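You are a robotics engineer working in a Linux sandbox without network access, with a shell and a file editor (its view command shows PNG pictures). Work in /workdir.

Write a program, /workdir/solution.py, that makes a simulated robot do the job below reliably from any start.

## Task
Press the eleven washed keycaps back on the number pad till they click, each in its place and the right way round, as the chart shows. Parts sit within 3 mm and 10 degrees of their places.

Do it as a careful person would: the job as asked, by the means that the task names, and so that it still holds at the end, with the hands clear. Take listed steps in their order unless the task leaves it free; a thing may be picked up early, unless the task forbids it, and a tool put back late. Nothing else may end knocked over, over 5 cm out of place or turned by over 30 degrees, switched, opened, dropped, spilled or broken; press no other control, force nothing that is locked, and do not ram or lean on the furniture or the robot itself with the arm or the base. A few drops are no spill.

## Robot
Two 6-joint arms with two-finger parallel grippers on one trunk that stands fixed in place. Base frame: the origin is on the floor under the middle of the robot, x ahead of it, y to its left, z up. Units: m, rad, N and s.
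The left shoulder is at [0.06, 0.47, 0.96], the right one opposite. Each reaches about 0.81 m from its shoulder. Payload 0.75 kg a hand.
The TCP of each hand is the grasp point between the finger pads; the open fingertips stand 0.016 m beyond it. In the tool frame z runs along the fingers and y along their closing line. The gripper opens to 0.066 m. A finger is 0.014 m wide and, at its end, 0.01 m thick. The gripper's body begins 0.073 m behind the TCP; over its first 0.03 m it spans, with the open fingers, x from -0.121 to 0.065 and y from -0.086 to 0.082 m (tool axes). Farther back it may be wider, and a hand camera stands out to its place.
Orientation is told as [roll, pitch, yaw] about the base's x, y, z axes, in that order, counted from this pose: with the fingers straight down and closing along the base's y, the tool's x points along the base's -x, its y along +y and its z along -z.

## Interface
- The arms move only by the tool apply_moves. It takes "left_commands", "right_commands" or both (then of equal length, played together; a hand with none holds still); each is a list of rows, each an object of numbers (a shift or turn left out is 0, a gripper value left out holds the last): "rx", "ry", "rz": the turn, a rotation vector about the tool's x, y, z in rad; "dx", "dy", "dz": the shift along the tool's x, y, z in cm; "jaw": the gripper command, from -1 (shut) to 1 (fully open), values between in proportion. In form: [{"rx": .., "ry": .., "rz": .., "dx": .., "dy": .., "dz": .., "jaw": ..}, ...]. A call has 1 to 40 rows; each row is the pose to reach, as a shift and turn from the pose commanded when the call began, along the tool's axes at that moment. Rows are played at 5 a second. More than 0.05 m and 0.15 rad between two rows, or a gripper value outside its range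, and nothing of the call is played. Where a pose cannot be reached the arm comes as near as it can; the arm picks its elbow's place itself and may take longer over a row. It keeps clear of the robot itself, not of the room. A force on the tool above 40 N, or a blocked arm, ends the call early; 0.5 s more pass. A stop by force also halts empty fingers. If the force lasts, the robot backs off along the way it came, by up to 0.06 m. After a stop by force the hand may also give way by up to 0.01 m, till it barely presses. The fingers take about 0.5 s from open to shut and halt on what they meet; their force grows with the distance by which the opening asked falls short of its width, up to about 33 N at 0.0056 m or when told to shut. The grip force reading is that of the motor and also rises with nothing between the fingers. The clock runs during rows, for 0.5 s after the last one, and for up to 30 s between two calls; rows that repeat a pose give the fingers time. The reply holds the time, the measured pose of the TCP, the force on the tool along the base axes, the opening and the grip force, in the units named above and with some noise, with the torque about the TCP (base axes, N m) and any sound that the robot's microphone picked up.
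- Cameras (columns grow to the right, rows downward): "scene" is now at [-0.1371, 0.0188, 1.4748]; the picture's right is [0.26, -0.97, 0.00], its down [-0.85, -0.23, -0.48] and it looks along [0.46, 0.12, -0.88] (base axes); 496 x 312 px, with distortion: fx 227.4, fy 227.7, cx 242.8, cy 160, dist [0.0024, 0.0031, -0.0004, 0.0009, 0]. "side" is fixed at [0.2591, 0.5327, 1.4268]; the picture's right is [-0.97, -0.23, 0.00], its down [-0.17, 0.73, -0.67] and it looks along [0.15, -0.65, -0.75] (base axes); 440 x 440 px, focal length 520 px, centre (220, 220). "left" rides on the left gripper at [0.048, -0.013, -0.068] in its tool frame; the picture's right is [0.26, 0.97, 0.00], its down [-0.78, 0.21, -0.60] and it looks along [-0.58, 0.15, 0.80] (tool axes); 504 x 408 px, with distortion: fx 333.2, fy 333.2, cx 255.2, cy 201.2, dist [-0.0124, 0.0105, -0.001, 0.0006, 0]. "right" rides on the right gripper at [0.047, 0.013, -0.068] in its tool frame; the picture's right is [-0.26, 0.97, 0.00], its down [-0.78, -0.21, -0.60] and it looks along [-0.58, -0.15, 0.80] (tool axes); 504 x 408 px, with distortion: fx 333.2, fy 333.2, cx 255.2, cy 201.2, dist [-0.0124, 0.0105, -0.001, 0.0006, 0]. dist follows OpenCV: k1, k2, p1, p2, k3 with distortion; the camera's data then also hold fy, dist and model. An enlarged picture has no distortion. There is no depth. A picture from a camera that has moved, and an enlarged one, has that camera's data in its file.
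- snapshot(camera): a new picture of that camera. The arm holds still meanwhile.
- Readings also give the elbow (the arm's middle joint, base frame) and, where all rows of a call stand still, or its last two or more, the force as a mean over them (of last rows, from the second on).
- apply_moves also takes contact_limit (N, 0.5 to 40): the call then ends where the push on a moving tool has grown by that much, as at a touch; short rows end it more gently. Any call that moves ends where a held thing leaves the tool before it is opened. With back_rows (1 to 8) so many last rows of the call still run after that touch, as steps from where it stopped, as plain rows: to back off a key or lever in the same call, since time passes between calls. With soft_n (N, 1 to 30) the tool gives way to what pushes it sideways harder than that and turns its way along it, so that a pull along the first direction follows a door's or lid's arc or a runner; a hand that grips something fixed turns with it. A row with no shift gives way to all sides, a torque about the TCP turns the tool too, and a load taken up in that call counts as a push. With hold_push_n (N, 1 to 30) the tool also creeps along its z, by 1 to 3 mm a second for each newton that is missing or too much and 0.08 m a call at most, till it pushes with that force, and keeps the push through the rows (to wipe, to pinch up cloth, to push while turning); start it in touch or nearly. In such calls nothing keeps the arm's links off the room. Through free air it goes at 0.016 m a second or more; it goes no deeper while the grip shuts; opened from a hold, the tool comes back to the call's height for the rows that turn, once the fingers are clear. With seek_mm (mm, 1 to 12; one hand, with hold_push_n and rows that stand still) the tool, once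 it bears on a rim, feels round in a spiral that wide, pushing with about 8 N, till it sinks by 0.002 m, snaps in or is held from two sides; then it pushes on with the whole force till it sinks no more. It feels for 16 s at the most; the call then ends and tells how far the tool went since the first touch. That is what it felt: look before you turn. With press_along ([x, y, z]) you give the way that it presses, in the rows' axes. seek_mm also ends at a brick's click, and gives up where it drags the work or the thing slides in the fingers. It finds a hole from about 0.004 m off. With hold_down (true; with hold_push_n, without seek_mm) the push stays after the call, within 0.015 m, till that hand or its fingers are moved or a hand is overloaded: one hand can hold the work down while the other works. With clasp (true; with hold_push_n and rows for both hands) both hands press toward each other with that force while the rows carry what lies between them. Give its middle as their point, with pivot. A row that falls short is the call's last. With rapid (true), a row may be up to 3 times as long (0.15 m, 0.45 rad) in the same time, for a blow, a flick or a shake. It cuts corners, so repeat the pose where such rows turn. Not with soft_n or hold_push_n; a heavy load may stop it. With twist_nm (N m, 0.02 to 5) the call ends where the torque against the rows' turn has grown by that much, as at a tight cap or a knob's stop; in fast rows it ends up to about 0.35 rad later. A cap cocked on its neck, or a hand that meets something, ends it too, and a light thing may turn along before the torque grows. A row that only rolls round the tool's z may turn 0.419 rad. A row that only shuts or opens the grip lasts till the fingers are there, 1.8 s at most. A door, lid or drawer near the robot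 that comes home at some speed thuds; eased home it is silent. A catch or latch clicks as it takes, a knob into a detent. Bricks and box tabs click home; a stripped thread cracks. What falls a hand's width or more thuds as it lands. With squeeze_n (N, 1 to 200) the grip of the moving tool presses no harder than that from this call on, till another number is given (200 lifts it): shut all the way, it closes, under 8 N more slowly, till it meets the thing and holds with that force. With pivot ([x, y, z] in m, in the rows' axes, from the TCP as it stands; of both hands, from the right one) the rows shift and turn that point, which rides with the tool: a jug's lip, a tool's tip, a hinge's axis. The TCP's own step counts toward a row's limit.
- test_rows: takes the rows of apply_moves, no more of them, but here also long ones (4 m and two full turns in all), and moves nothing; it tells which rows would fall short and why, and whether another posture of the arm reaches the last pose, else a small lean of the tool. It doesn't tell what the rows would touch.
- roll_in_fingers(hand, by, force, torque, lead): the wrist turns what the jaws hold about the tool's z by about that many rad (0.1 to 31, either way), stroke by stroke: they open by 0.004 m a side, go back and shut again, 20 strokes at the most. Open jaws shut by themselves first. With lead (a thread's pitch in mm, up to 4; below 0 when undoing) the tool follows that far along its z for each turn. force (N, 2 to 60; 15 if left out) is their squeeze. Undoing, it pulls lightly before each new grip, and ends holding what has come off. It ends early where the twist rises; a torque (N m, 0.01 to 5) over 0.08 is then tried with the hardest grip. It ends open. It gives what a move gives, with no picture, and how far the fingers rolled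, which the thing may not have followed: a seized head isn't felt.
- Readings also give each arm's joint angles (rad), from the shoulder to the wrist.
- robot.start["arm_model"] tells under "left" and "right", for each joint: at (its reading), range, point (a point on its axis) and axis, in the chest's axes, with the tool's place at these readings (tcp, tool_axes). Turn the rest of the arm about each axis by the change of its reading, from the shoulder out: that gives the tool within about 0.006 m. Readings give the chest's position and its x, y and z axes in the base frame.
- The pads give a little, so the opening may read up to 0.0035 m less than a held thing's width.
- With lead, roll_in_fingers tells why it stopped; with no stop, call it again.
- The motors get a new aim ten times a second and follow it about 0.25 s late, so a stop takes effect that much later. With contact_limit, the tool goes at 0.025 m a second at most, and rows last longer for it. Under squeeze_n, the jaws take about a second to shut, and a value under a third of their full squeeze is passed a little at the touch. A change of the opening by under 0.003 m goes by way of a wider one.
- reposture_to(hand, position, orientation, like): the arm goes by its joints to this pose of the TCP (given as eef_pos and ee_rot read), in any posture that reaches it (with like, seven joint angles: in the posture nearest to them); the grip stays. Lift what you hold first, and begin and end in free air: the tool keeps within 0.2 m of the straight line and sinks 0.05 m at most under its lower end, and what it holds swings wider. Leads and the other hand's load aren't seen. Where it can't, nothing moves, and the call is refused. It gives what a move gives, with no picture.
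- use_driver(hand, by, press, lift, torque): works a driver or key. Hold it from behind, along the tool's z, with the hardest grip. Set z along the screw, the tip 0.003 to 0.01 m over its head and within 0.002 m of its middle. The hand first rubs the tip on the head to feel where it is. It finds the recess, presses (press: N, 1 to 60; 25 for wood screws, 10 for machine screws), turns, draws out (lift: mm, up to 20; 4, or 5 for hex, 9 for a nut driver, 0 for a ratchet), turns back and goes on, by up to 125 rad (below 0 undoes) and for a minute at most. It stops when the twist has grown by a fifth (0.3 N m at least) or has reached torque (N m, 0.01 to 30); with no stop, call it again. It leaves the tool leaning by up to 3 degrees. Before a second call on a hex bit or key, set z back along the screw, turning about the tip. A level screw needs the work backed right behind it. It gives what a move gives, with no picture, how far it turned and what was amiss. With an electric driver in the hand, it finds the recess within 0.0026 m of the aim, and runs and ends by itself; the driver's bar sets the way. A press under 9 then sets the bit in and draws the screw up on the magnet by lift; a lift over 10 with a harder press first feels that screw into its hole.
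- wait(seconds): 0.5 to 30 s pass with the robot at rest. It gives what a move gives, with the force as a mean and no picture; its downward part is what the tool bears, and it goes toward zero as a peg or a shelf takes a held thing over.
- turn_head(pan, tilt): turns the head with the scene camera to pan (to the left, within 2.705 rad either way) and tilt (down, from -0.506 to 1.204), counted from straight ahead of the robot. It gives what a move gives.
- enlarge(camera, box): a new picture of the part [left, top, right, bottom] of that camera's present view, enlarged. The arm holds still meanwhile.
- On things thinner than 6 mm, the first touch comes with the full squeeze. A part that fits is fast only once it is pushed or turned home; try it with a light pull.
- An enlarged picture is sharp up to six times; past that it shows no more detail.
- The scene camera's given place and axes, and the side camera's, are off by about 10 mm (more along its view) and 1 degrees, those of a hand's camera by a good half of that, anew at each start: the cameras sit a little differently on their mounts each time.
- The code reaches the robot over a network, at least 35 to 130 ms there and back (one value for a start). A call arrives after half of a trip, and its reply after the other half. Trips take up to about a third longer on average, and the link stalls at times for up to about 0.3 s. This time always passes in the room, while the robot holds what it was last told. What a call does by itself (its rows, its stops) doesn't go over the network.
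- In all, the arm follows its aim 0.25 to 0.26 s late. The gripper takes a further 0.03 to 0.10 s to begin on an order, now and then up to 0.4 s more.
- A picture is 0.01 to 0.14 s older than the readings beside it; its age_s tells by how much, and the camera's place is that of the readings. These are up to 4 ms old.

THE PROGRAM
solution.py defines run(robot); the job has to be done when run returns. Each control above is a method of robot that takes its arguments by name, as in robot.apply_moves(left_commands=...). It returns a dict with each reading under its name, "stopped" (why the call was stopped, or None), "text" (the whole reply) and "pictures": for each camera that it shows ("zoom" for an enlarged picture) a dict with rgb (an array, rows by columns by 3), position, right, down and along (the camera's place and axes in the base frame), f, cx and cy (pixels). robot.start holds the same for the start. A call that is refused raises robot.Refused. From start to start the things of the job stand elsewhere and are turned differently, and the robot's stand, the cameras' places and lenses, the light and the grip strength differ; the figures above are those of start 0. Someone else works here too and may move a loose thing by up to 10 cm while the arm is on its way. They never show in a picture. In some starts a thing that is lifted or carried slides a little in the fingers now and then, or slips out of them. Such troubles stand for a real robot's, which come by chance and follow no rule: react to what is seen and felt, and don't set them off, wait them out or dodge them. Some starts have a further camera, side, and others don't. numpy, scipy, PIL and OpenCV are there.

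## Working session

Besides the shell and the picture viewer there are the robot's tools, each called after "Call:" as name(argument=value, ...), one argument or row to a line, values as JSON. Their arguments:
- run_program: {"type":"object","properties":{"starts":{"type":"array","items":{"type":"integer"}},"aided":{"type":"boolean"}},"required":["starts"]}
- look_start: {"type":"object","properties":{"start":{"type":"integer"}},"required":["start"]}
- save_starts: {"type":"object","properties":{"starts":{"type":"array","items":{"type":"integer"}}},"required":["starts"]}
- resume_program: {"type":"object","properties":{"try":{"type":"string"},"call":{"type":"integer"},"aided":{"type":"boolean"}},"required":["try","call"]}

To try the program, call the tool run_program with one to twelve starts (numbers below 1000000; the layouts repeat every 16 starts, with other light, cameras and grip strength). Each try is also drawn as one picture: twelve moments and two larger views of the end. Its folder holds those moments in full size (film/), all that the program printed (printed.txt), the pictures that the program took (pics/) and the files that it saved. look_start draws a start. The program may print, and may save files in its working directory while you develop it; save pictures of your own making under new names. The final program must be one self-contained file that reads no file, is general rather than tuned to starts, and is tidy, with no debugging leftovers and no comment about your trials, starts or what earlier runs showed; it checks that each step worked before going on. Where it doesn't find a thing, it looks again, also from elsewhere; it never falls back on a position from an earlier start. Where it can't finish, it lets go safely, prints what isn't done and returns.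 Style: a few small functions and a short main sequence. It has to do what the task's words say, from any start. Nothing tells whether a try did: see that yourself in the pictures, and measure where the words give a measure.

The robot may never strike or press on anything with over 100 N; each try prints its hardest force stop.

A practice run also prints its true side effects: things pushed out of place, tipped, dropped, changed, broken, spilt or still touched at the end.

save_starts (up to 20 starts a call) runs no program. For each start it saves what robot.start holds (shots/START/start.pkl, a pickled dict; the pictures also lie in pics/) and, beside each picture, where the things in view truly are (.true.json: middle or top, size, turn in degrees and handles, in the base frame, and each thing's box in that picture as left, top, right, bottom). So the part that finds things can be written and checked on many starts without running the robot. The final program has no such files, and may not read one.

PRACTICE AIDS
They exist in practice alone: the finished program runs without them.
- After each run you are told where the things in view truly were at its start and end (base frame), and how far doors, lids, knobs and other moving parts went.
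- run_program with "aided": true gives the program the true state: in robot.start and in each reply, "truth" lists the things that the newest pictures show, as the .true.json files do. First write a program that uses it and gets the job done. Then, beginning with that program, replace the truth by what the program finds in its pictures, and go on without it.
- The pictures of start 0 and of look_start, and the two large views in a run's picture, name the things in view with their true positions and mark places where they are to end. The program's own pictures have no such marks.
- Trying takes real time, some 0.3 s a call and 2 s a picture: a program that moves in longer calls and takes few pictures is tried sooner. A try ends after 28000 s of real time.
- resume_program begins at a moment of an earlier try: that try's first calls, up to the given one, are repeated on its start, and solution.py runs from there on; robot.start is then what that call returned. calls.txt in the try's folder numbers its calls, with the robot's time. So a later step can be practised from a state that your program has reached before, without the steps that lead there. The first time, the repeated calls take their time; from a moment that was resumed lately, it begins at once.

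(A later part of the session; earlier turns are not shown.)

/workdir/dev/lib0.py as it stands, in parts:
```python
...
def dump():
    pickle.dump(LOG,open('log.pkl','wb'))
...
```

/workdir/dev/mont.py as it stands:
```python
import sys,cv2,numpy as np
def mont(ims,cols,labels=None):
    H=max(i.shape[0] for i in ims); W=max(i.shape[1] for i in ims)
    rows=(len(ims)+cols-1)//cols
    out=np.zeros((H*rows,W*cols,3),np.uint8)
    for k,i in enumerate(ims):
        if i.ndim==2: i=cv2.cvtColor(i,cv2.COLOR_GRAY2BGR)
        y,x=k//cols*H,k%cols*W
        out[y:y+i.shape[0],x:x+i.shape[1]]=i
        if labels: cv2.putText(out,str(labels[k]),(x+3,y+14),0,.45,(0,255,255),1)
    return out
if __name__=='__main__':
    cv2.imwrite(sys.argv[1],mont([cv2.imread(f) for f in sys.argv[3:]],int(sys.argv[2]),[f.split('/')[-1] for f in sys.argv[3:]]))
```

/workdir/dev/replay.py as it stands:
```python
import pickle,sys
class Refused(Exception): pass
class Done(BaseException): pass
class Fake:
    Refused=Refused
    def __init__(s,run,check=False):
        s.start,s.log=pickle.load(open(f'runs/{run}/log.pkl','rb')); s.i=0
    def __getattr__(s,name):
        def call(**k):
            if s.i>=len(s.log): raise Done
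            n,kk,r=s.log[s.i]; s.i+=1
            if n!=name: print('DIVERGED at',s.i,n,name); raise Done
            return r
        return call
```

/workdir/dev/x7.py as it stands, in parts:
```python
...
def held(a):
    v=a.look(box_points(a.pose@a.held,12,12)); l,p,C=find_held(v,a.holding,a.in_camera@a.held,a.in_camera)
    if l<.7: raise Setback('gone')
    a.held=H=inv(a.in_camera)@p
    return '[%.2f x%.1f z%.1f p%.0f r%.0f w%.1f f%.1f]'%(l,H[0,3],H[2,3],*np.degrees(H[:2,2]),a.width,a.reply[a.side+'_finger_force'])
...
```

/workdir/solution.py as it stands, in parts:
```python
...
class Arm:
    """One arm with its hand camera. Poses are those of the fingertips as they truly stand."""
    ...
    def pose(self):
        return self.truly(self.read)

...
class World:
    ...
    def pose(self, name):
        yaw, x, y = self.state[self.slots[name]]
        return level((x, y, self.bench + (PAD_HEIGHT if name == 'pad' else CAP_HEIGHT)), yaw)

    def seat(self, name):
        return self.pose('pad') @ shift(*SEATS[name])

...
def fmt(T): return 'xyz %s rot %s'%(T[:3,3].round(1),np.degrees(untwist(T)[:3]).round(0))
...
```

View /workdir/out/a1.png

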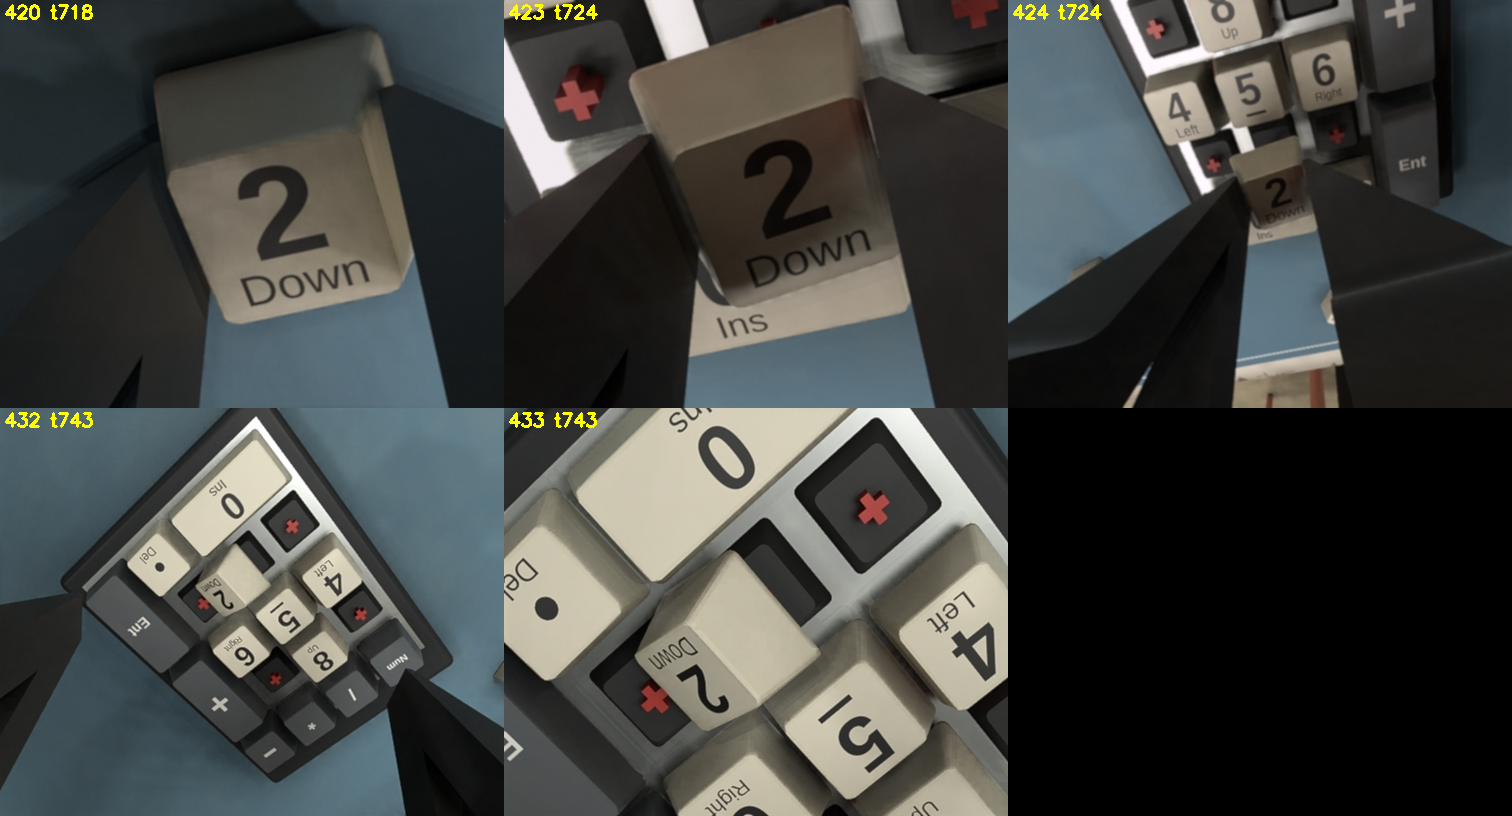

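```bash
cd /workdir; cat > dev/rp.py <<'E'
"""rp.load(run): the run's own code with the slow searches cached, for replays"""
import sys,io,contextlib,os,pickle,time,hashlib; sys.path.insert(0,'dev')
from replay import *
from mont import mont
def load(run,cache=('search_caps','search_pad','fit_fingers','fit_pad','fit_cap','identify')):
    G={}; exec(open(f'runs/{run}/solution.py').read(),G); path=f'out/cache_{run}.pkl'
    C=pickle.load(open(path,'rb')) if os.path.exists(path) else {}
    G['_cache']=C; G['_save']=lambda: pickle.dump(C,open(path,'wb'))
    for name in cache:
        def wrap(f,name=name):
            def g(*a):
                key=hashlib.md5(pickle.dumps((name,[sorted(x) if isinstance(x,set) else x for x in a if not isinstance(x,G['View'])] if name!='fit_fingers' else (a[1],len(G['R'].log))))).digest()
                if key not in C: C[key]=f(*a)
                return C[key]
            return g
        G[name]=wrap(G[name])
    return G
def play(G,run):
    try: G['main'](G['Spy'](Fake(run)))
    except Done: pass
    finally: G['_save']()
E
cat > dev/h6.py <<'E'
import sys; sys.path.insert(0,'dev')
from rp import *
run=sys.argv[1]; G=load(run); np=G['np']; Arm=G['Arm']; inv=G['inv']; fmt=G['fmt']
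o=Arm.lower_to
def lt(s,pose,*a,**k):
    o(s,pose,*a,**k); r=G['R'].log[-1][2]; print('        lower #%d'%len(G['R'].log),s.side[0],(s.pose-pose)[:3,3].round(1),np.degrees(G['untwist'](inv(pose)@s.pose)[:3]).round(1),r[s.side+'_ft_force'],'w',round(s.width,1),'trim',(s.trim*1e3).round(),'q',s.angles.round(2))
Arm.lower_to=lt
oa=G['aim']
def aim(w,arm):
    g=oa(w,arm); foot=G['shift'](0,0,-11.5)
    print('      aim #%d'%len(G['R'].log),G['hfmt'](inv(arm.held)),'goal',fmt(inv(w.seat(arm.holding))@g),'miss',fmt(inv(g@foot)@arm.pose@arm.held@foot)); return g
G['aim']=aim
play(G,run)
E
(OMP_NUM_THREADS=1 OPENBLAS_NUM_THREADS=1 python3 dev/h6.py 020_start4 > out/h6_4.txt 2>&1 &  OMP_NUM_THREADS=1 OPENBLAS_NUM_THREADS=1 python3 dev/h6.py 020_start12 > out/h6_12.txt 2>&1; wait); awk '/== 4/,/click/' out/h6_4.txt | cut -c1-190; awk '/== 8/,/SETBACK/' out/h6_4.txt | head -24| cut -c1-190
```

```text
 317 #164 == 4 left cost 0.0 yaw -180 lean 0 ro at [279.  -7.] 
        lower #167 l [0.8 0.4 0.8] [-0.1  0.1  0.1] [-0.5, 1.6, -0.7] w 27.1 trim [-3. -2.  1.  4.  1. -2.] q [ 1.16  0.84  1.23 -0.02  1.03 -0.34]
        lower #169 l [-0.9  0.7 -1.5] [ 0.2  0.3 -0.1] [-0.9, 2.3, -0.6] w 27.1 trim [-3. -4.  1.  3.  0. -2.] q [ 1.16  0.87  1.23 -0.01  1.   -0.34]
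        lower #170 l [ 0.5 -0.3 -0.1] [-0.1  0.  -0.1] [0.6, -2.3, 0.4] w 27.1 trim [-3. -4.  2.  4. -0. -3.] q [ 1.16  0.87  1.23 -0.02  1.   -0.33]
 329 #173   held yaw 180 lean -0 roll -0 xy [0.7 0.2] low -8.2 w 16.3 n3
      aim #177 yaw 180 lean 0 roll -0 xy [0.8 0.2] low -8.2 goal xyz [0. 0. 5.] rot [-0.  0. -0.] miss xyz [-1.5  0.7 19.2] rot [-0.  0.  0.]
        lower #178 l [-0.3  0.3  0.2] [ 0.  -0.2 -0. ] [1.4, -1.9, -0.5] w 16.4 trim [-3. -4.  3.  5. -2. -4.] q [ 0.93  0.79  1.28 -0.02  1.04  2.46]
      aim #180 yaw 180 lean 1 roll -0 xy [0.9 0.2] low -8.2 goal xyz [0.  0.  5.1] rot [-0. -0.  0.] miss xyz [-0.9  1.6  5.1] rot [ 0. -0.  0.]
        lower #181 l [0.  0.  0.1] [-0.   0.1  0. ] [-0.6, 0.7, -0.5] w 16.4 trim [-3. -4.  2.  4. -1. -3.] q [ 0.92  0.8   1.28 -0.01  1.02  2.45]
      aim #183 yaw 180 lean 0 roll -0 xy [0.8 0.2] low -8.1 goal xyz [-0. -0.  5.] rot [-0.  0.  0.] miss xyz [-0.9  2.   0.4] rot [-0. -1. -0.]
        lower #184 l [-0.4  0.9  0.3] [-0.1 -0.1  0.1] [-1.2, 1.8, -0.9] w 16.4 trim [-3. -3.  2.  4. -2. -3.] q [ 0.93  0.8   1.28 -0.01  1.04  2.46]
      aim #186 yaw 180 lean 0 roll -0 xy [0.8 0.2] low -8.2 goal xyz [0.  0.  5.1] rot [-0.  0. -0.] miss xyz [-2.   1.6  0.2] rot [-0.  0. -0.]
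        lower #187 l [ 0.4 -1.2 -0.4] [0.1 0.1 0. ] [1.7, -2.8, -2.1] w 16.4 trim [-3. -4.  2.  4. -1. -3.] q [ 0.93  0.8   1.27 -0.01  1.03  2.46]
      aim #189 yaw 180 lean 1 roll -0 xy [0.8 0.2] low -8.2 goal xyz [ 0. -0.  5.] rot [-0.  0.  0.] miss xyz [ 0.2  2.2 -0.5] rot [-0. -0.  0.]
        lower #190 l [ 0.4  0.  -0.6] [ 0. -0.  0.] [-0.2, -0.7, -0.7] w 16.4 trim [-3. -4.  3.  4. -1. -2.] q [ 0.93  0.8   1.28 -0.01  1.03  2.46]
      aim #192 yaw 180 lean 1 roll -0 xy [0.8 0.2] low -8.2 goal xyz [ 0.  -0.   4.9] rot [-0.  0.  0.] miss xyz [-0.5  1.9 -0.8] rot [-0. -0. -0.]
 351 #192   SETBACK 4 the cap does not come to rest over its stem n5 ([381.0, 55.0, 767.0], 1, -92.0, 0.773)
        lower #196 l [-0.3 -0.8  1.2] [ 0.2  0.1 -0.3] [0.8, -1.3, -0.7] w 16.4 trim [-3. -4.  3.  3. -1. -3.] q [ 0.85  0.71  1.53 -0.02  0.86  0.86]
 361 #196   let go yaw 180 lean 1 roll -0 xy [0.8 0.2] low -8.2 from xyz [-60.6   0.  -15.2] rot [  0.   0. -88.] elbow 1.53 n1
 364 #198 == 4 left cost 0.0 yaw 0 lean 0 roll  at [379. 120.] 
        lower #202 l [ 0.8 -0.2  0.1] [0.1 0.1 0.3] [1.6, -2.1, -2.2] w 27.0 trim [-3. -4.  4.  4. -2. -2.] q [ 0.84  0.68  1.55 -0.01  0.88 -2.34]
        lower #204 l [-1.  -1.1  1.6] [-0.3  0.  -0.2] [0.9, -1.7, -0.1] w 27.0 trim [-4. -3.  3.  3. -2. -4.] q [ 0.85  0.71  1.55  0.    0.86 -2.33]
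        lower #205 l [ 0.2 -0.3  1.5] [-0.3  0.  -0.2] [-0.3, -0.2, -1.0] w 27.0 trim [-3. -2.  2.  1. -1. -4.] q [ 0.84  0.71  1.55  0.    0.86 -2.33]
        lower #206 l [0.1 0.4 0.6] [-0.1 -0.   0.2] [-0.4, 0.5, -0.3] w 27.0 trim [-3. -1.  2.  1. -1. -3.] q [ 0.84  0.71  1.55 -0.    0.86 -2.34]
 384 #209   held yaw -1 lean 1 roll -1 xy [-0.7 -0.2] low -8.0 w 16.0 n4
      aim #213 yaw -0 lean 0 roll -1 xy [-0.7 -0.1] low -7.6 goal xyz [-0. -0.  5.] rot [ 0. -0.  0.] miss xyz [-3.6 -2.8 18.6] rot [-1.  0. -0.]
        lower #214 l [-0.7  0.5 -0.8] [0.  0.3 0.1] [-0.5, -0.2, -1.1] w 16.0 trim [-3. -2.  2.  2. -2. -3.] q [ 0.94  0.8   1.26 -0.01  1.06 -0.68]
      aim #216 yaw -0 lean 1 roll -0 xy [-0.7 -0.1] low -7.6 goal xyz [0. 0. 5.] rot [ 0.  0. -0.] miss xyz [-2.6 -2.2  4.2] rot [-0. -0. -0.]
        lower #217 l [-0.   0.2 -0.5] [-0.1  0.1  0.2] [-0.3, 0.5, -0.7] w 16.0 trim [-4. -2.  2.  3. -1. -3.] q [ 0.94  0.81  1.26 -0.02  1.04 -0.67]
      aim #219 yaw -0 lean 1 roll -0 xy [-0.7 -0.1] low -7.6 goal xyz [-0. -0.  5.] rot [ 0. -0. -0.] miss xyz [-1.8 -1.2 -0.6] rot [ 0. -0. -0.]
        lower #220 l [-0.6  0.4 -1.4] [ 0.2  0.2 -0.2] [-0.3, 0.5, -0.6] w 16.0 trim [-4. -3.  2.  3. -2. -3.] q [ 0.94  0.81  1.26 -0.01  1.05 -0.67]
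      aim #222 yaw -0 lean 0 roll -1 xy [-0.7 -0.1] low -7.6 goal xyz [-0.  0.  5.] rot [ 0. -0. -0.] miss xyz [-2.1 -2.2 -1.4] rot [-0.  0.  0.]
        lower #223 l [ 0.4  1.2 -0.2] [0.  0.2 0.2] [0.7, -0.1, -0.5] w 16.0 trim [-3. -3.  2.  3. -3. -3.] q [ 0.94  0.81  1.27 -0.02  1.04 -0.68]
      aim #225 yaw -0 lean 1 roll -0 xy [-0.7 -0.1] low -7.6 goal xyz [0.  0.  4.9] rot [0. 0. 0.] miss xyz [-2.6 -0.9 -0.4] rot [ 0. -0. -0.]
        lower #226 l [ 0.8  0.1 -0. ] [ 0.1  0.  -0. ] [-0.8, -0.7, 0.4] w 16.0 trim [-3. -3.  3.  3. -4. -2.] q [ 0.93  0.81  1.26 -0.01  1.05 -0.67]
      aim #228 yaw -0 lean 0 roll -0 xy [-0.7 -0.1] low -7.6 goal xyz [-0.   0.   4.9] rot [ 0.  0. -0.] miss xyz [-1.6  0.2 -0.9] rot [ 0. -0. -0.]
 403 #228   let go yaw -0 lean 0 roll -0 xy [-0.7 -0.1] low -7.6 from xyz [-1.6  0.2  4. ] rot [ 0. -0. -0.] elbow 1.26 n5
 409 #233   lies xyz [0.3 0.  1.3] rot [ 0. -1.  0.] ([379.0, 55.0, 764.0], 0, -92.0, 0.77)
        lower #234 l [-0.8  0.7 -0.9] [ 0.2  0.2 -0.1] [-0.5, 1.1, -0.5] w 0.0 trim [-3. -4.  3.  3. -4. -3.] q [ 0.94  0.79  1.27 -0.02  1.04 -0.67]
 415 #237   click n1 F [2.1, -1.7, 14.5]
 568 #333 == 8 left cost 0.0 yaw -90 lean 0 rol at [429. 152.] 
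        lower #339 l [ 0.  -0.7  0.9] [-0.   0.1 -0. ] [-0.1, 0.6, -0.7] w 27.0 trim [-3. -3.  4.  3. -2. -3.] q [ 0.73  0.71  1.47 -0.01  0.93 -2.63]
        lower #341 l [0.2 0.  1.1] [0.1 0.  0. ] [0.5, -0.6, -0.5] w 27.0 trim [-4. -2.  4.  3. -3. -3.] q [ 0.73  0.74  1.47 -0.01  0.9  -2.63]
        lower #342 l [ 0.1 -0.3 -0.4] [0.1 0.3 0. ] [0.2, -0.3, -0.6] w 27.0 trim [-4. -2.  3.  4. -1. -4.] q [ 0.73  0.75  1.48 -0.01  0.89 -2.63]
 592 #345   held yaw -90 lean 0 roll 3 xy [0.  0.1] low -9.4 w 16.1 n3
      aim #348 yaw -91 lean -1 roll 11 xy [ 0.1 -0.5] low -11.0 goal xyz [-0.  -0.   5.8] rot [ 0. -0.  0.] miss xyz [-2.4 -1.5 16.3] rot [ 1.  8. -0.]
        lower #349 l [-0.2 -0.4 -2. ] [-0.  -0.  -0.1] [2.2, -3.0, -1.6] w 15.8 trim [-4. -4.  4.  4. -0. -4.] q [ 0.87  0.79  1.29  0.17  0.91 -2.41]
      aim #351 yaw -90 lean -0 roll 11 xy [-0.  -0.1] low -10.4 goal xyz [-0.   0.   5.3] rot [ 0. -0.  0.] miss xyz [-2.3 -0.5  2.7] rot [-1.  0. -0.]
        lower #352 l [-0.9  1.3 -0.9] [ 0.4 -0.3  0.1] [-0.8, 2.2, -0.4] w 15.8 trim [-4. -4.  4.  5. -3. -4.] q [ 0.87  0.79  1.31  0.17  0.89 -2.41]
        lower #353 l [-0.7  1.1 -0.5] [ 0.4 -0.1 -0.1] [-1.5, 2.2, -0.4] w 15.8 trim [-5. -5.  4.  6. -4. -6.] q [ 0.87  0.79  1.31  0.16  0.89 -2.41]
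        lower #354 l [ 0.  -0.9  0.4] [-0.3  0.  -0. ] [2.4, -2.0, -0.5] w 15.8 trim [-5. -4.  4.  5. -3. -5.] q [ 0.87  0.79  1.31  0.17  0.88 -2.41]
      aim #356 yaw -90 lean -0 roll 11 xy [-0.2  0.2] low -10.1 goal xyz [-0.  0.  5.] rot [ 0. -0.  0.] miss xyz [-1.7  0.2  0.3] rot [-0. -1. -0.]
        lower #357 l [0.4 0.7 0.7] [ 0.  -0.   0.1] [-1.5, 2.1, -1.0] w 15.8 trim [-4. -4.  4.  5. -4. -4.] q [ 0.87  0.79  1.31  0.16  0.88 -2.41]
      aim #359 yaw -90 lean -0 roll 11 xy [-0.2  0.2] low -10.0 goal xyz [ 0.  -0.   5.1] rot [ 0. -0. -0.] miss xyz [-3.7  0.8  0.4] rot [-0. -0. -0.]
        lower #360 l [ 0.7 -2.   0.9] [-0.3  0.2  0.1] [2.8, -5.1, -0.8] w 15.8 trim [-5. -4.  5.  5. -3. -4.] q [ 0.88  0.79  1.31  0.16  0.87 -2.4 ]
        lower #361 l [1.3 0.  0.5] [-0.  0. -0.] [2.5, -3.1, -1.1] w 15.8 trim [-4. -4.  6.  5. -4. -4.] q [ 0.87  0.79  1.31  0.16  0.88 -2.4 ]
      aim #363 yaw -90 lean -0 roll 11 xy [-0.2  0.2] low -10.0 goal xyz [-0. -0.  5.] rot [ 0. -0. -0.] miss xyz [-2.3  1.8  0.6] rot [ 0. -0.  0.]
        lower #364 l [0.  1.6 0.3] [ 0.2 -0.1  0.2] [-1.1, 2.5, -0.1] w 15.8 trim [-4. -4.  5.  6. -5. -3.] q [ 0.87  0.79  1.31  0.15  0.88 -2.4 ]
        lower #365 l [ 0.7 -0.4 -0.1] [-0.   0.   0.1] [0.9, -1.9, -0.8] w 15.8 trim [-4. -5.  6.  5. -5. -3.] q [ 0.88  0.79  1.31  0.16  0.88 -2.4 ]
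      aim #367 yaw -90 lean 0 roll 11 xy [-0.2  0.3] low -9.9 goal xyz [-0.   0.   4.9] rot [ 0. -0.  0.] miss xyz [-2.3  0.9 -0.3] rot [-0. -0. -0.]
 619 #367   SETBACK 8 the cap does not come to rest over its stem n9 ([398.0, 36.0, 768.0], 0, -92.0, 0.773)
 638 #374 == 8 left cost 0.0 yaw 90 lean 0 roll at [409. 120.] 
        lower #378 l [ 1.6 -0.7 -0. ] [-0.2  0.3 -0.2] [2.4, -1.5, -1.6] w 27.0 trim [-4. -3.  5.  5. -2. -2.] q [ 0.8   0.74  1.42 -0.01  0.95 -2.39]
        lower #380 l [ 0.9 -0.7  0.2] [-0.2  0.  -0. ] [2.1, -2.5, -1.6] w 27.0 trim [-3. -3.  6.  4. -2. -2.] q [ 0.8   0.78  1.41 -0.    0.92 -2.4 ]
```

```bash
cd /workdir && wc -l src/*.py && cat src/10_head.py src/20_geometry.py && head -c 1500 src/15_legends.py
```

```text
   30 src/10_head.py
   70 src/15_legends.py
   98 src/20_geometry.py
  279 src/30_vision.py
  217 src/40_arm.py
   98 src/50_world.py
   86 src/55_moving.py
  190 src/60_looking.py
  109 src/70_planning.py
  126 src/80_skills.py
   45 src/90_main.py
 1348 total
"""Press the eleven keycaps back onto the number pad.

Lengths are in mm. A pose is a 4x4 matrix. A cap's frame lies in the middle of its top face and the
pad's frame over key 5 at the height of the key tops, both with y toward the top of the legends and
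z up. A hand's frame lies between its fingertips, with the tool's axes.
"""
import base64
import re
from collections import namedtuple
from functools import cache
from itertools import product

import cv2
import numpy as np
from numpy.lib.stride_tricks import sliding_window_view
from numpy.linalg import inv, norm
from scipy.spatial.transform import Rotation

PITCH = 19.05
SEATS = {name: np.array([x * PITCH, y * PITCH, 0.]) for name, (x, y) in {
    '7': (-1, 1), '8': (0, 1), '9': (1, 1), '4': (-1, 0), '5': (0, 0), '6': (1, 0),
    '1': (-1, -1), '2': (0, -1), '3': (1, -1), '0': (-.5, -2), '.': (1, -2),
    'Num': (-1, 2), '/': (0, 2), '*': (1, 2), '-': (2, 2), '+': (2, .5), 'Ent': (2, -1.5)}.items()}
CAPS, FIXED = list(SEATS)[:11], list(SEATS)[11:]
CAP_HEIGHT, PAD_HEIGHT = 11.5, 29.
STEM_MIDDLE = np.array([0., 0., -9.])
PAD_MIDDLE, PAD_HALF = np.array([9.5, 3., 0.]), np.array([46., 60.])
OPEN, TIP = 66., 6.
DOWN = np.diag([-1., 1., -1.])

# ---------------------------------------------------------------- geometry

def frame(turn=np.eye(3), place=(0., 0., 0.)):
    pose = np.eye(4)
    pose[:3, :3], pose[:3, 3] = turn, place
    return pose


def rotation(vector):
    return cv2.Rodrigues(np.array(vector, float))[0]


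def twist(x):
    """The pose with the rotation vector x[:3] and the shift x[3:]."""
    return frame(rotation(x[:3]), x[3:])


def untwist(pose):
    return np.r_[Rotation.from_matrix(pose[:3, :3]).as_rotvec(), pose[:3, 3]]


def shift(x, y, z):
    return frame(place=(x, y, z))


def level(place, yaw):
    return twist(np.r_[0, 0, yaw, place])


def hand(place, yaw, lean=0.):
    """A hand that faces `yaw` and points down, or by -lean ahead."""
    return level(place, yaw) @ frame(DOWN @ rotation((0, lean, 0)))


def at_height(pose, z):
    """The same pose, raised to z if it is lower."""
    return shift(0, 0, max(0, z - pose[2, 3])) @ pose


def tilt_of(pose):
    return np.arccos(np.clip(pose[2, 2], -1, 1))


def yaw_of(pose):
    return np.arctan2(pose[1, 0], pose[0, 0])


def wrapped(angle):
    return (angle + np.pi) % (2 * np.pi) - np.pi


def angle_about(axis, start, end):
    """The turn about an axis that takes one direction to another."""
    return np.arctan2(np.linalg.det([axis, start, end]), start @ end - (start @ axis) * (end @ axis))


def carry(pose, points):
    return np.asarray(points) @ pose[:3, :3].T + pose[:3, 3]


def spread(turn, place):
    """The covariance of a pose that is off by about that many degrees and mm."""
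    return np.diag(np.r_[np.radians(np.ones(3) * turn), np.ones(3) * place] ** 2)


def adjoint(pose):
    """Carries a small twist from the frame `pose` over to the frame in which `pose` is given."""
    turn = pose[:3, :3]
    return np.block([[turn, np.zeros((3, 3))], [np.cross(pose[:3, 3], turn.T).T, turn]])


def half_size(name):
    """Half the width and depth of a key at its foot."""
    return np.array([9 + PITCH / 2 * (name == '0'), 9 + PITCH / 2 * (name in ('+', 'Ent'))])


def rectangle(pose, half):
    return carry(pose, [(x * half[0], y * half[1], 0) for x in (-1, 1) for y in (-1, 1)])


def cap_corners(name):
    foot = half_size(name)
    return np.array([[sx * (foot[0] - taper), sy * (foot[1] - taper), z] for sx in (-1, 1)
                     for sy in (-1, 1) for taper, z in ((1.95, 0), (0, -CAP_HEIGHT))])


def finger_corners(width, side, length):
    """The wedge that ends a finger: four corners at its tip, then four that far up."""
    return np.array([[edge * (5.03 + .275 * up) - .06 * up, side * (width / 2 + out), -up]
                     for up in (0, length) for edge in (1, -1)
                     for out in (.06 + .097 * up, 1.76 + .44 * up)])


def finger_points(width, lengths=(0, 8, 16, 28, 42, 60)):
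    """Points that span both fingers, with their blunt ends."""
    return np.array([(x * max(TIP, 5 + .275 * up), side * (width / 2 + y * max(10, 2 + .44 * up)), -up)
                     for up in lengths for x in (-1, 0, 1) for y in (0, .5, 1) for side in (1, -1)])

# What is printed on the keys: a one-bit PNG with one 14 mm tile a key, in the order of SEATS.
LEGEND_SHEET = """
iVBORw0KGgoAAAANSUhEUgAAAKgAAAsoAQAAAABAh9g7AAASvUlEQVR42u1dv4/kyHX+is1bUsB4mla0weKasnNjHPkECDs8w4H+
BDsxBvY/cAYcjAH5unRQIMCwdYAiAwY0jpTKmYLDiXe+YJ1YkzmyzF0soAEMC9z1AmavOP0csH/Uj4/d5PTM/rp6wc3OuzePrGLV
q/e9evUKCPQKSElHZfdrZP1Abv9qU+Ba3GullFJFj2xFuAVKwtX0ISJErwLjRj3vuyTcmMqmaKmGhnAzqiFHPbgni3XnOA3WOzXY
Y5jojXq+G5ONN51jctMeDS3hZj2yDeHmVLbYdNn+Fm/m6/7+VUA5VO9k25F79cYYLptuu3evbLbt3hvOzXzb6XtljU4f9TT6KW72
vqpPdrDeaO/H3KchHmX7BIe1OL0zq7w8UEP2dqw4gbZ0ZNnTdZ9NgD99I77bqcakmmqcrhlT4FxJnfyomVdKKmPyRUiRxfpZhMzQ
ED+L8WefPEH8JDVk008/x9UX0Xn6k9aavhVQQUN/x3wH3TEzPFnLChY/faaMyRxtpnbNV0jDWMWOjfrWY6iVrFK6s6q77Vns2lA1
vH+rG38LhYy8WQ1BCUDhgdVn3aCq9e8Z3KZ4aP3svuZEmqR8H+eJNIbscrUKtWjs/m3LGuU1LsPUDRRoD80M78r094k/eQwoHzvN
RaSmoNfz4iPqVMWAoTiyXJjC4WaWe2+D6MzhFjssV+r5mK0ScdCXAl6Idm2pEqkwEx+/XaC2W7rTb0xkeciqJ0C7cWxfp8ckB/rg
Hj5e9mFp7WsQ+1uaqCPzELZGbiCXaLNmZs5I6WaFTEQqbyVDuwk0bNcsZ+3dfGRjEq1lry0fOoIxVJ963EsAF+zVpCIgicy3yeY/
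JveIBkFmIuK3uG9mLRSbQxVO3XmhgAtcuqNjxwzwsOkKBrOxTmzU0mxcZEx2GTfWC4fbDp4X2R3Nt/pWkKURrRiDeSNjqHt/l4iY
YNicsd7sboGCztgcJybsXVnaFuKOEgEmwmNtIHOeRdVK2uLK6mZjzpNpOBERPya23Exxy+PX7vjpHFsRsvTylVcyfBlclVGkSjPo
+fpWyF/TmGN6xLi/UzBu+4Rxm3r4O9SKyjaHtU0xbm4uyIaGKvNmi2Q0pv7Do3JrQzf2I6nV95bey5wuIf7MShqj131kGyJPgQK9
JmQ5MdzU7Qw4MtzULfeEuNWdp1tRvOnZs3uWCbGQpefmZJZJs/1fTZFlMWgeC/WrAck8v1oBL58z+3Al2uVGQIVyY2ojIwZYUbw5
dT3zuB9ZNi6O7bNcS+Kvp7us3EAv/rZsqn7jrH2DqH//eCBXgfrVHAlrhmZQ4ITg7txHwkqkU
```

```bash
cd /workdir && cat src/30_vision.py
```

```text
# ---------------------------------------------------------------- pictures

def blur(image, sigma):
    return cv2.GaussianBlur(image, (0, 0), sigma)


def disc(size):
    return cv2.getStructuringElement(cv2.MORPH_ELLIPSE, (int(size) | 1,) * 2)


def shrunk(image, count):
    return cv2.resize(image, (count, count), interpolation=cv2.INTER_AREA)


def dark_marks(patch, size):
    """How much darker each point is than its surroundings, for strokes under `size` samples wide."""
    ground = cv2.morphologyEx(patch, cv2.MORPH_CLOSE, disc(size))
    return (ground - patch) / (ground + 8)


def light_marks(patch, size):
    ground = cv2.morphologyEx(patch, cv2.MORPH_OPEN, disc(size))
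    return (patch - ground) / (ground + 8)


def read_legends():
    sheet = cv2.imdecode(np.frombuffer(base64.b64decode(LEGEND_SHEET), np.uint8), 0)
    return {name: np.float32(tile[::-1] > 0) for name, tile in zip(SEATS, np.split(sheet, len(SEATS)))}


INK = read_legends()
MISMATCH = None, None, 0.


def legend(name, count):
    """A key's legend on count x count samples over 14 mm, with y growing with the row."""
    return shrunk(INK[name], count)


def grid(middle, half, count):
    """count x count points that cover a level square."""
    steps = (np.arange(count) + .5) * 2 * half / count - half
    x, y = np.meshgrid(steps, steps)
    return np.dstack([x, y, 0 * x]) + middle


class View:
    """One picture without distortion. Its methods take a thing's pose in the camera's frame."""

    def __init__(self, picture):
        rgb = picture['rgb'].astype(np.float32)
        self.gray = rgb.mean(2)
        self.red = (rgb[..., 0] - rgb[..., 1:].mean(2)) / (rgb.sum(2) + 40)
        self.clear = np.ones_like(self.gray)
        self.focal, self.centre = picture['f'], np.array([picture['cx'], picture['cy']])
        self.read = camera_pose(picture)

    def pixels(self, pose, points):
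        points = carry(pose, points)
        return self.centre + self.focal * points[..., :2] / np.maximum(points[..., 2:], 1)

    def sample(self, image, pixels):
        pixels = pixels.astype(np.float32)
        return cv2.remap(image, pixels[..., 0], pixels[..., 1], cv2.INTER_LINEAR)

    def hide(self, pose, corners):
        """Marks what a convex body covers."""
        hull = cv2.convexHull(np.int32(self.pixels(pose, corners).clip(-3e4, 3e4)))
        cv2.fillConvexPoly(self.clear, hull, 0)

    def flat(self, image, pose, points):
        """The image at a grid of points, and where these are in plain sight."""
        pixels = self.pixels(pose, points)
        return self.sample(image, pixels), self.sample(self.clear, pixels) > .99


def camera_pose(picture):
    axes = np.array([picture[axis] for axis in ('right', 'down', 'along')]).T
    return frame(Rotation.from_matrix(axes).as_matrix(), 1000 * np.array(picture['position']))


def slides(pose, points):
    """How far points seem to move within their level plane for each part of a small twist."""
    ray = points - inv(pose)[:3, 3]
    moves = np.concatenate([np.cross(np.eye(3), points[:, None]), np.eye(3) + 0 * points[:, None]], 1)
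    return (moves[..., :2] - moves[..., 2:] * (ray[:, None, :2] / ray[:, None, 2:])).transpose(0, 2, 1)


def legend_terms(view, pose, name, middle, soft):
    """Compares a legend with the picture: (Jacobian, residual, likeness), or None if it is hidden."""
    count = 35 if soft > .45 else 70
    step = 14 / count
    points = grid(middle, 7, count)
    patch, clear = view.flat(view.gray, pose, grid(middle, 7, 140))
    patch, clear = shrunk(patch, 70), shrunk(np.float32(clear), count) > .99
    patch = shrunk(light_marks(patch, 15) if name in FIXED else dark_marks(patch, 19), count)
    clear &= np.abs(points - middle).max(2) < 6.5
    pixel = norm(carry(pose, middle)) / view.focal
    ink = blur(legend(name, count), .7 * pixel / step + .1)
    if (ink * clear).sum() < .45 * ink.sum():
        return None
    weight = blur(np.float32(clear), soft / step) + 1e-6
    patch, ink = (blur(image * clear, soft / step) / weight for image in (patch, ink))
    slope = np.dstack(np.gradient(ink, step)[::-1])[clear]
    patch, ink, points = patch[clear], ink[clear], points[clear]
    shading = np.c_[np.ones(len(ink)), (points - middle)[:, :2]]
    jacobian = -np.einsum('ni,nij->nj', slope, slides(pose, points))
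    columns = np.c_[patch, ink, jacobian]
    columns -= shading @ np.linalg.lstsq(shading, columns, rcond=None)[0]
    patch, ink, jacobian = columns[:, 0], columns[:, 1], columns[:, 2:]
    likeness = patch @ ink / (norm(patch) * norm(ink) + 1e-9)
    if likeness < .3:
        return MISMATCH
    residual = patch * (ink @ ink) / (patch @ ink) - ink
    trust = 1 / (1 + (residual / (3 * np.median(np.abs(residual)) + .15)) ** 2)
    gain = np.sqrt(trust) * step / (.08 + .25 * pixel + 1.5 * (1 - likeness))
    return jacobian * gain[:, None], residual * gain, likeness


def stem_terms(view, pose, name, covered, soft):
    """Compares the middle of a bare red stem with the picture, as legend_terms does."""
    middle = SEATS[name] + STEM_MIDDLE
    ray = inv(pose)[:3, 3] - middle
    path = middle + np.outer(np.linspace(-1, 9, 11), ray / ray[2])
    for key in covered:
        if (np.abs(path - SEATS[key])[:, :2] < half_size(key) + 2.5 - .17 * np.arange(11)[:, None]).all(1).any():
            return None
    points = grid(middle, 8, 64)
    patch, clear = view.flat(view.red, pose, points)
    count, labels, stats, _ = cv2.connectedComponentsWithStats(np.uint8(blur(patch, 1) > .1))
    if not clear[20:44, 20:44].all():
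        return None
    if count < 2:
        return MISMATCH
    blob = labels == 1 + stats[1:, 4].argmax()
    rim = cv2.dilate(np.uint8(blob), disc(5)) > 0
    if not 7 < blob.sum() / 16 < 20 + 25 * norm(ray[:2]) / ray[2] or not clear[rim].all():
        return None
    sigma = .12 + .25 * norm(ray) / view.focal + soft / 4
    offset = (points[blob].mean(0) - middle)[:2]
    return slides(pose, middle[None])[0] / sigma, offset / sigma, 1 - norm(offset) / (4 + 8 * soft)


def fit_pose(marks, guess, doubt, start=None):
    """Refines a pose on the marks that marks(pose, soft) reports.

    Gives the pose, its covariance and the likeness of each mark that was in sight.
    """
    prior = inv(doubt)
    pose = guess if start is None else start
    for soft, least in zip((1., .8, .6, .5, .3, .2, .2, .2), (.3, .4, .5, .6, .6, .65, .7, .7)):
        terms = {name: term for name, term in marks(pose, soft).items() if term}
        good = [term for term in terms.values() if term[2] > least]
        known = prior + sum(jacobian.T @ jacobian for jacobian, _, _ in good)
        pull = sum(jacobian.T @ residual for jacobian, residual, _ in good)
        pose = pose @ twist(np.linalg.solve(known, pull - prior @ untwist(inv(guess) @ pose)))
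    return pose, inv(known), {name: term[2] for name, term in terms.items()}


def fit_cap(view, name, guess, doubt, start=None):
    pose, doubt, seen = fit_pose(
        lambda pose, soft: {name: legend_terms(view, pose, name, np.zeros(3), soft)}, guess, doubt, start)
    return pose, doubt, seen.get(name, 0.)


def fit_pad(view, seated, guess, doubt, start=None):
    covered = FIXED + list(seated)
    return fit_pose(lambda pose, soft: {
        name: legend_terms(view, pose, name, SEATS[name], soft) if name in covered
        else stem_terms(view, pose, name, covered, soft) for name in SEATS}, guess, doubt, start)


def peak(scores):
    row, column = np.unravel_index(scores.argmax(), scores.shape)
    return scores[row, column], row, column


def normalised(rows):
    rows = rows - rows.mean(-1, keepdims=True)
    return rows / np.sqrt((rows ** 2).sum(-1, keepdims=True) + .0004 * rows.shape[-1])


@cache
def template(name, yaw, size):
    """A legend turned by `yaw` degrees, with a blank margin, as a row."""
    tile = np.pad(blur(legend(name, size), .6), size // 6)
    turn = cv2.getRotationMatrix2D(((len(tile) - 1) / 2,) * 2, -yaw, 1)
    return normalised(cv2.warpAffine(tile, turn, tile.shape).ravel())


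def search_caps(view, pose, reach, names, yaws, size, least=.5):
    """Looks in the plane of `pose` for legends of `size` samples: (likeness, name, pose) for each place, best first."""
    step, side = 14 / size, size + size // 6 * 2
    count = 2 * round(reach / step) + side
    points = grid(np.zeros(3), count * step / 2, count)
    patch, clear = view.flat(blur(view.gray, .4 * step * view.focal / norm(pose[:3, 3])), pose, points)
    marks = dark_marks(patch, 4 / step) * cv2.erode(np.uint8(clear), disc(3))
    trials = list(product(names, yaws))
    bank = np.array([template(name, yaw, size) for name, yaw in trials])
    scores = (normalised(row.reshape(len(row), -1)) @ bank.T for row in sliding_window_view(marks, (side, side)))
    best, choice = map(np.array, zip(*((row.max(1), row.argmax(1)) for row in scores)))
    found = []
    while best.max() > least:
        score, row, column = peak(best)
        name, yaw = trials[choice[row, column]]
        place = points[row, column] + np.array([1, 1, 0]) * (side - 1) * step / 2
        found.append((score, name, pose @ level(place, np.radians(yaw))))
        cv2.circle(best, (int(column), int(row)), round(12 / step), 0, -1)
    return found


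def search_pad(view, pose, reach, seated, yaws):
    """Looks for the pad's stems and legends around `pose`: (marks that agree, pose)."""
    count, rim = 2 * round(reach), 60
    points = grid(np.zeros(3), count / 2 + rim, count + 2 * rim)
    shrink = .4 * view.focal / norm(pose[:3, 3]) + .01
    red, clear = view.flat(blur(view.red, shrink), pose, points + STEM_MIDDLE)
    stems = blur(np.clip((red - blur(red, 5)) / .08, 0, 1) * clear, 1.3)
    gray, clear = view.flat(blur(view.gray, shrink), pose, points)
    clear = cv2.erode(np.uint8(clear), disc(5))
    light = blur(np.clip(light_marks(gray, 5) / .5, 0, 1) * clear, 1.5) * .7
    dark = blur(np.clip(dark_marks(gray, 5) / .3, 0, 1) * clear, 2.)
    best = 0, pose
    for yaw in np.radians(yaws):
        total = np.zeros((count, count), np.float32)
        for name, seat in SEATS.items():
            x, y, _ = np.round(carry(level(np.zeros(3), yaw), seat)).astype(int) + rim
            total += (light if name in FIXED else dark if name in seated else stems)[y:y + count, x:x + count]
        score, row, column = peak(total)
        if score > best[0]:
            best = score, pose @ level(points[row + rim, column + rim], yaw)
    return best


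def finger_outline(view, pose, width, edges=None):
    """Points on the outline of both fingertips, their outward normals and the edges they lie on."""
    corners = view.pixels(pose, np.vstack([finger_corners(width, side, 22) for side in (1, -1)]))
    if edges is None:
        hulls = [first + cv2.convexHull(np.float32(corners[first:first + 8]), returnPoints=False).ravel()
                 for first in (0, 8)]
        edges = np.array([(a, b, part) for hull in hulls for a, b in zip(hull, np.roll(hull, -1))
                          if min(a % 8, b % 8) < 4 and a // 2 != b // 2 for part in np.linspace(.1, .9, 9)])
    first, last = corners[edges[:, 0].astype(int)], corners[edges[:, 1].astype(int)]
    along = (last - first) / norm(last - first, axis=1)[:, None]
    return first + edges[:, 2:] * (last - first), along[:, ::-1] * (1, -1), edges


def fit_fingers(views, guess):
    """The hand's pose in its camera's frame, from (view, opening) pairs that show the dark fingers."""
    def contrast(pose, reach):
        total = 0
        for view, width in views:
            points, normals, _ = finger_outline(view, pose, width)
            outer, inner = view.sample(view.gray, np.stack([points + reach * normals, points - reach * normals]))
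            total += np.clip((outer - inner) / (outer + inner + 20), -.25, .25).mean()
        return total / len(views)

    pose = guess
    for step, span in ((3, 5), (1, 2)):
        steps = step * (np.indices((2 * span + 1,) * 3).reshape(3, -1).T - span)
        pose = max((pose @ shift(*offset) for offset in steps), key=lambda trial: contrast(trial, 3 * step))
    prior = inv(spread(.4, 10))
    for reach in (6, 4, 3, 2, 2):
        known, pull = prior.copy(), -prior @ untwist(inv(guess) @ pose)
        for view, width in views:
            points, normals, edges = finger_outline(view, pose, width)
            offsets = np.arange(-reach, reach + .1, .25)
            rise = np.gradient(view.sample(blur(view.gray, .7), points[:, None] + normals[:, None] * offsets[:, None]), axis=1)
            top = np.maximum(rise - .6 * rise.max(1, keepdims=True), 0) + 1e-9
            residual = top @ offsets / top.sum(1)
            weight = np.clip(rise.max(1) - 1, 0, 1) / (1 + (4 * residual / reach) ** 2) / .6 ** 2
            jacobian = np.stack([((finger_outline(view, pose @ twist(nudge), width, edges)[0] - points) * normals).sum(1)
                                 for nudge in 1e-4 * np.eye(6)], 1) / 1e-4
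            known += jacobian.T @ (jacobian * weight[:, None])
            pull += jacobian.T @ (residual * weight)
        pose = pose @ twist(np.linalg.solve(known, pull))
    return pose, contrast(pose, 2)
```

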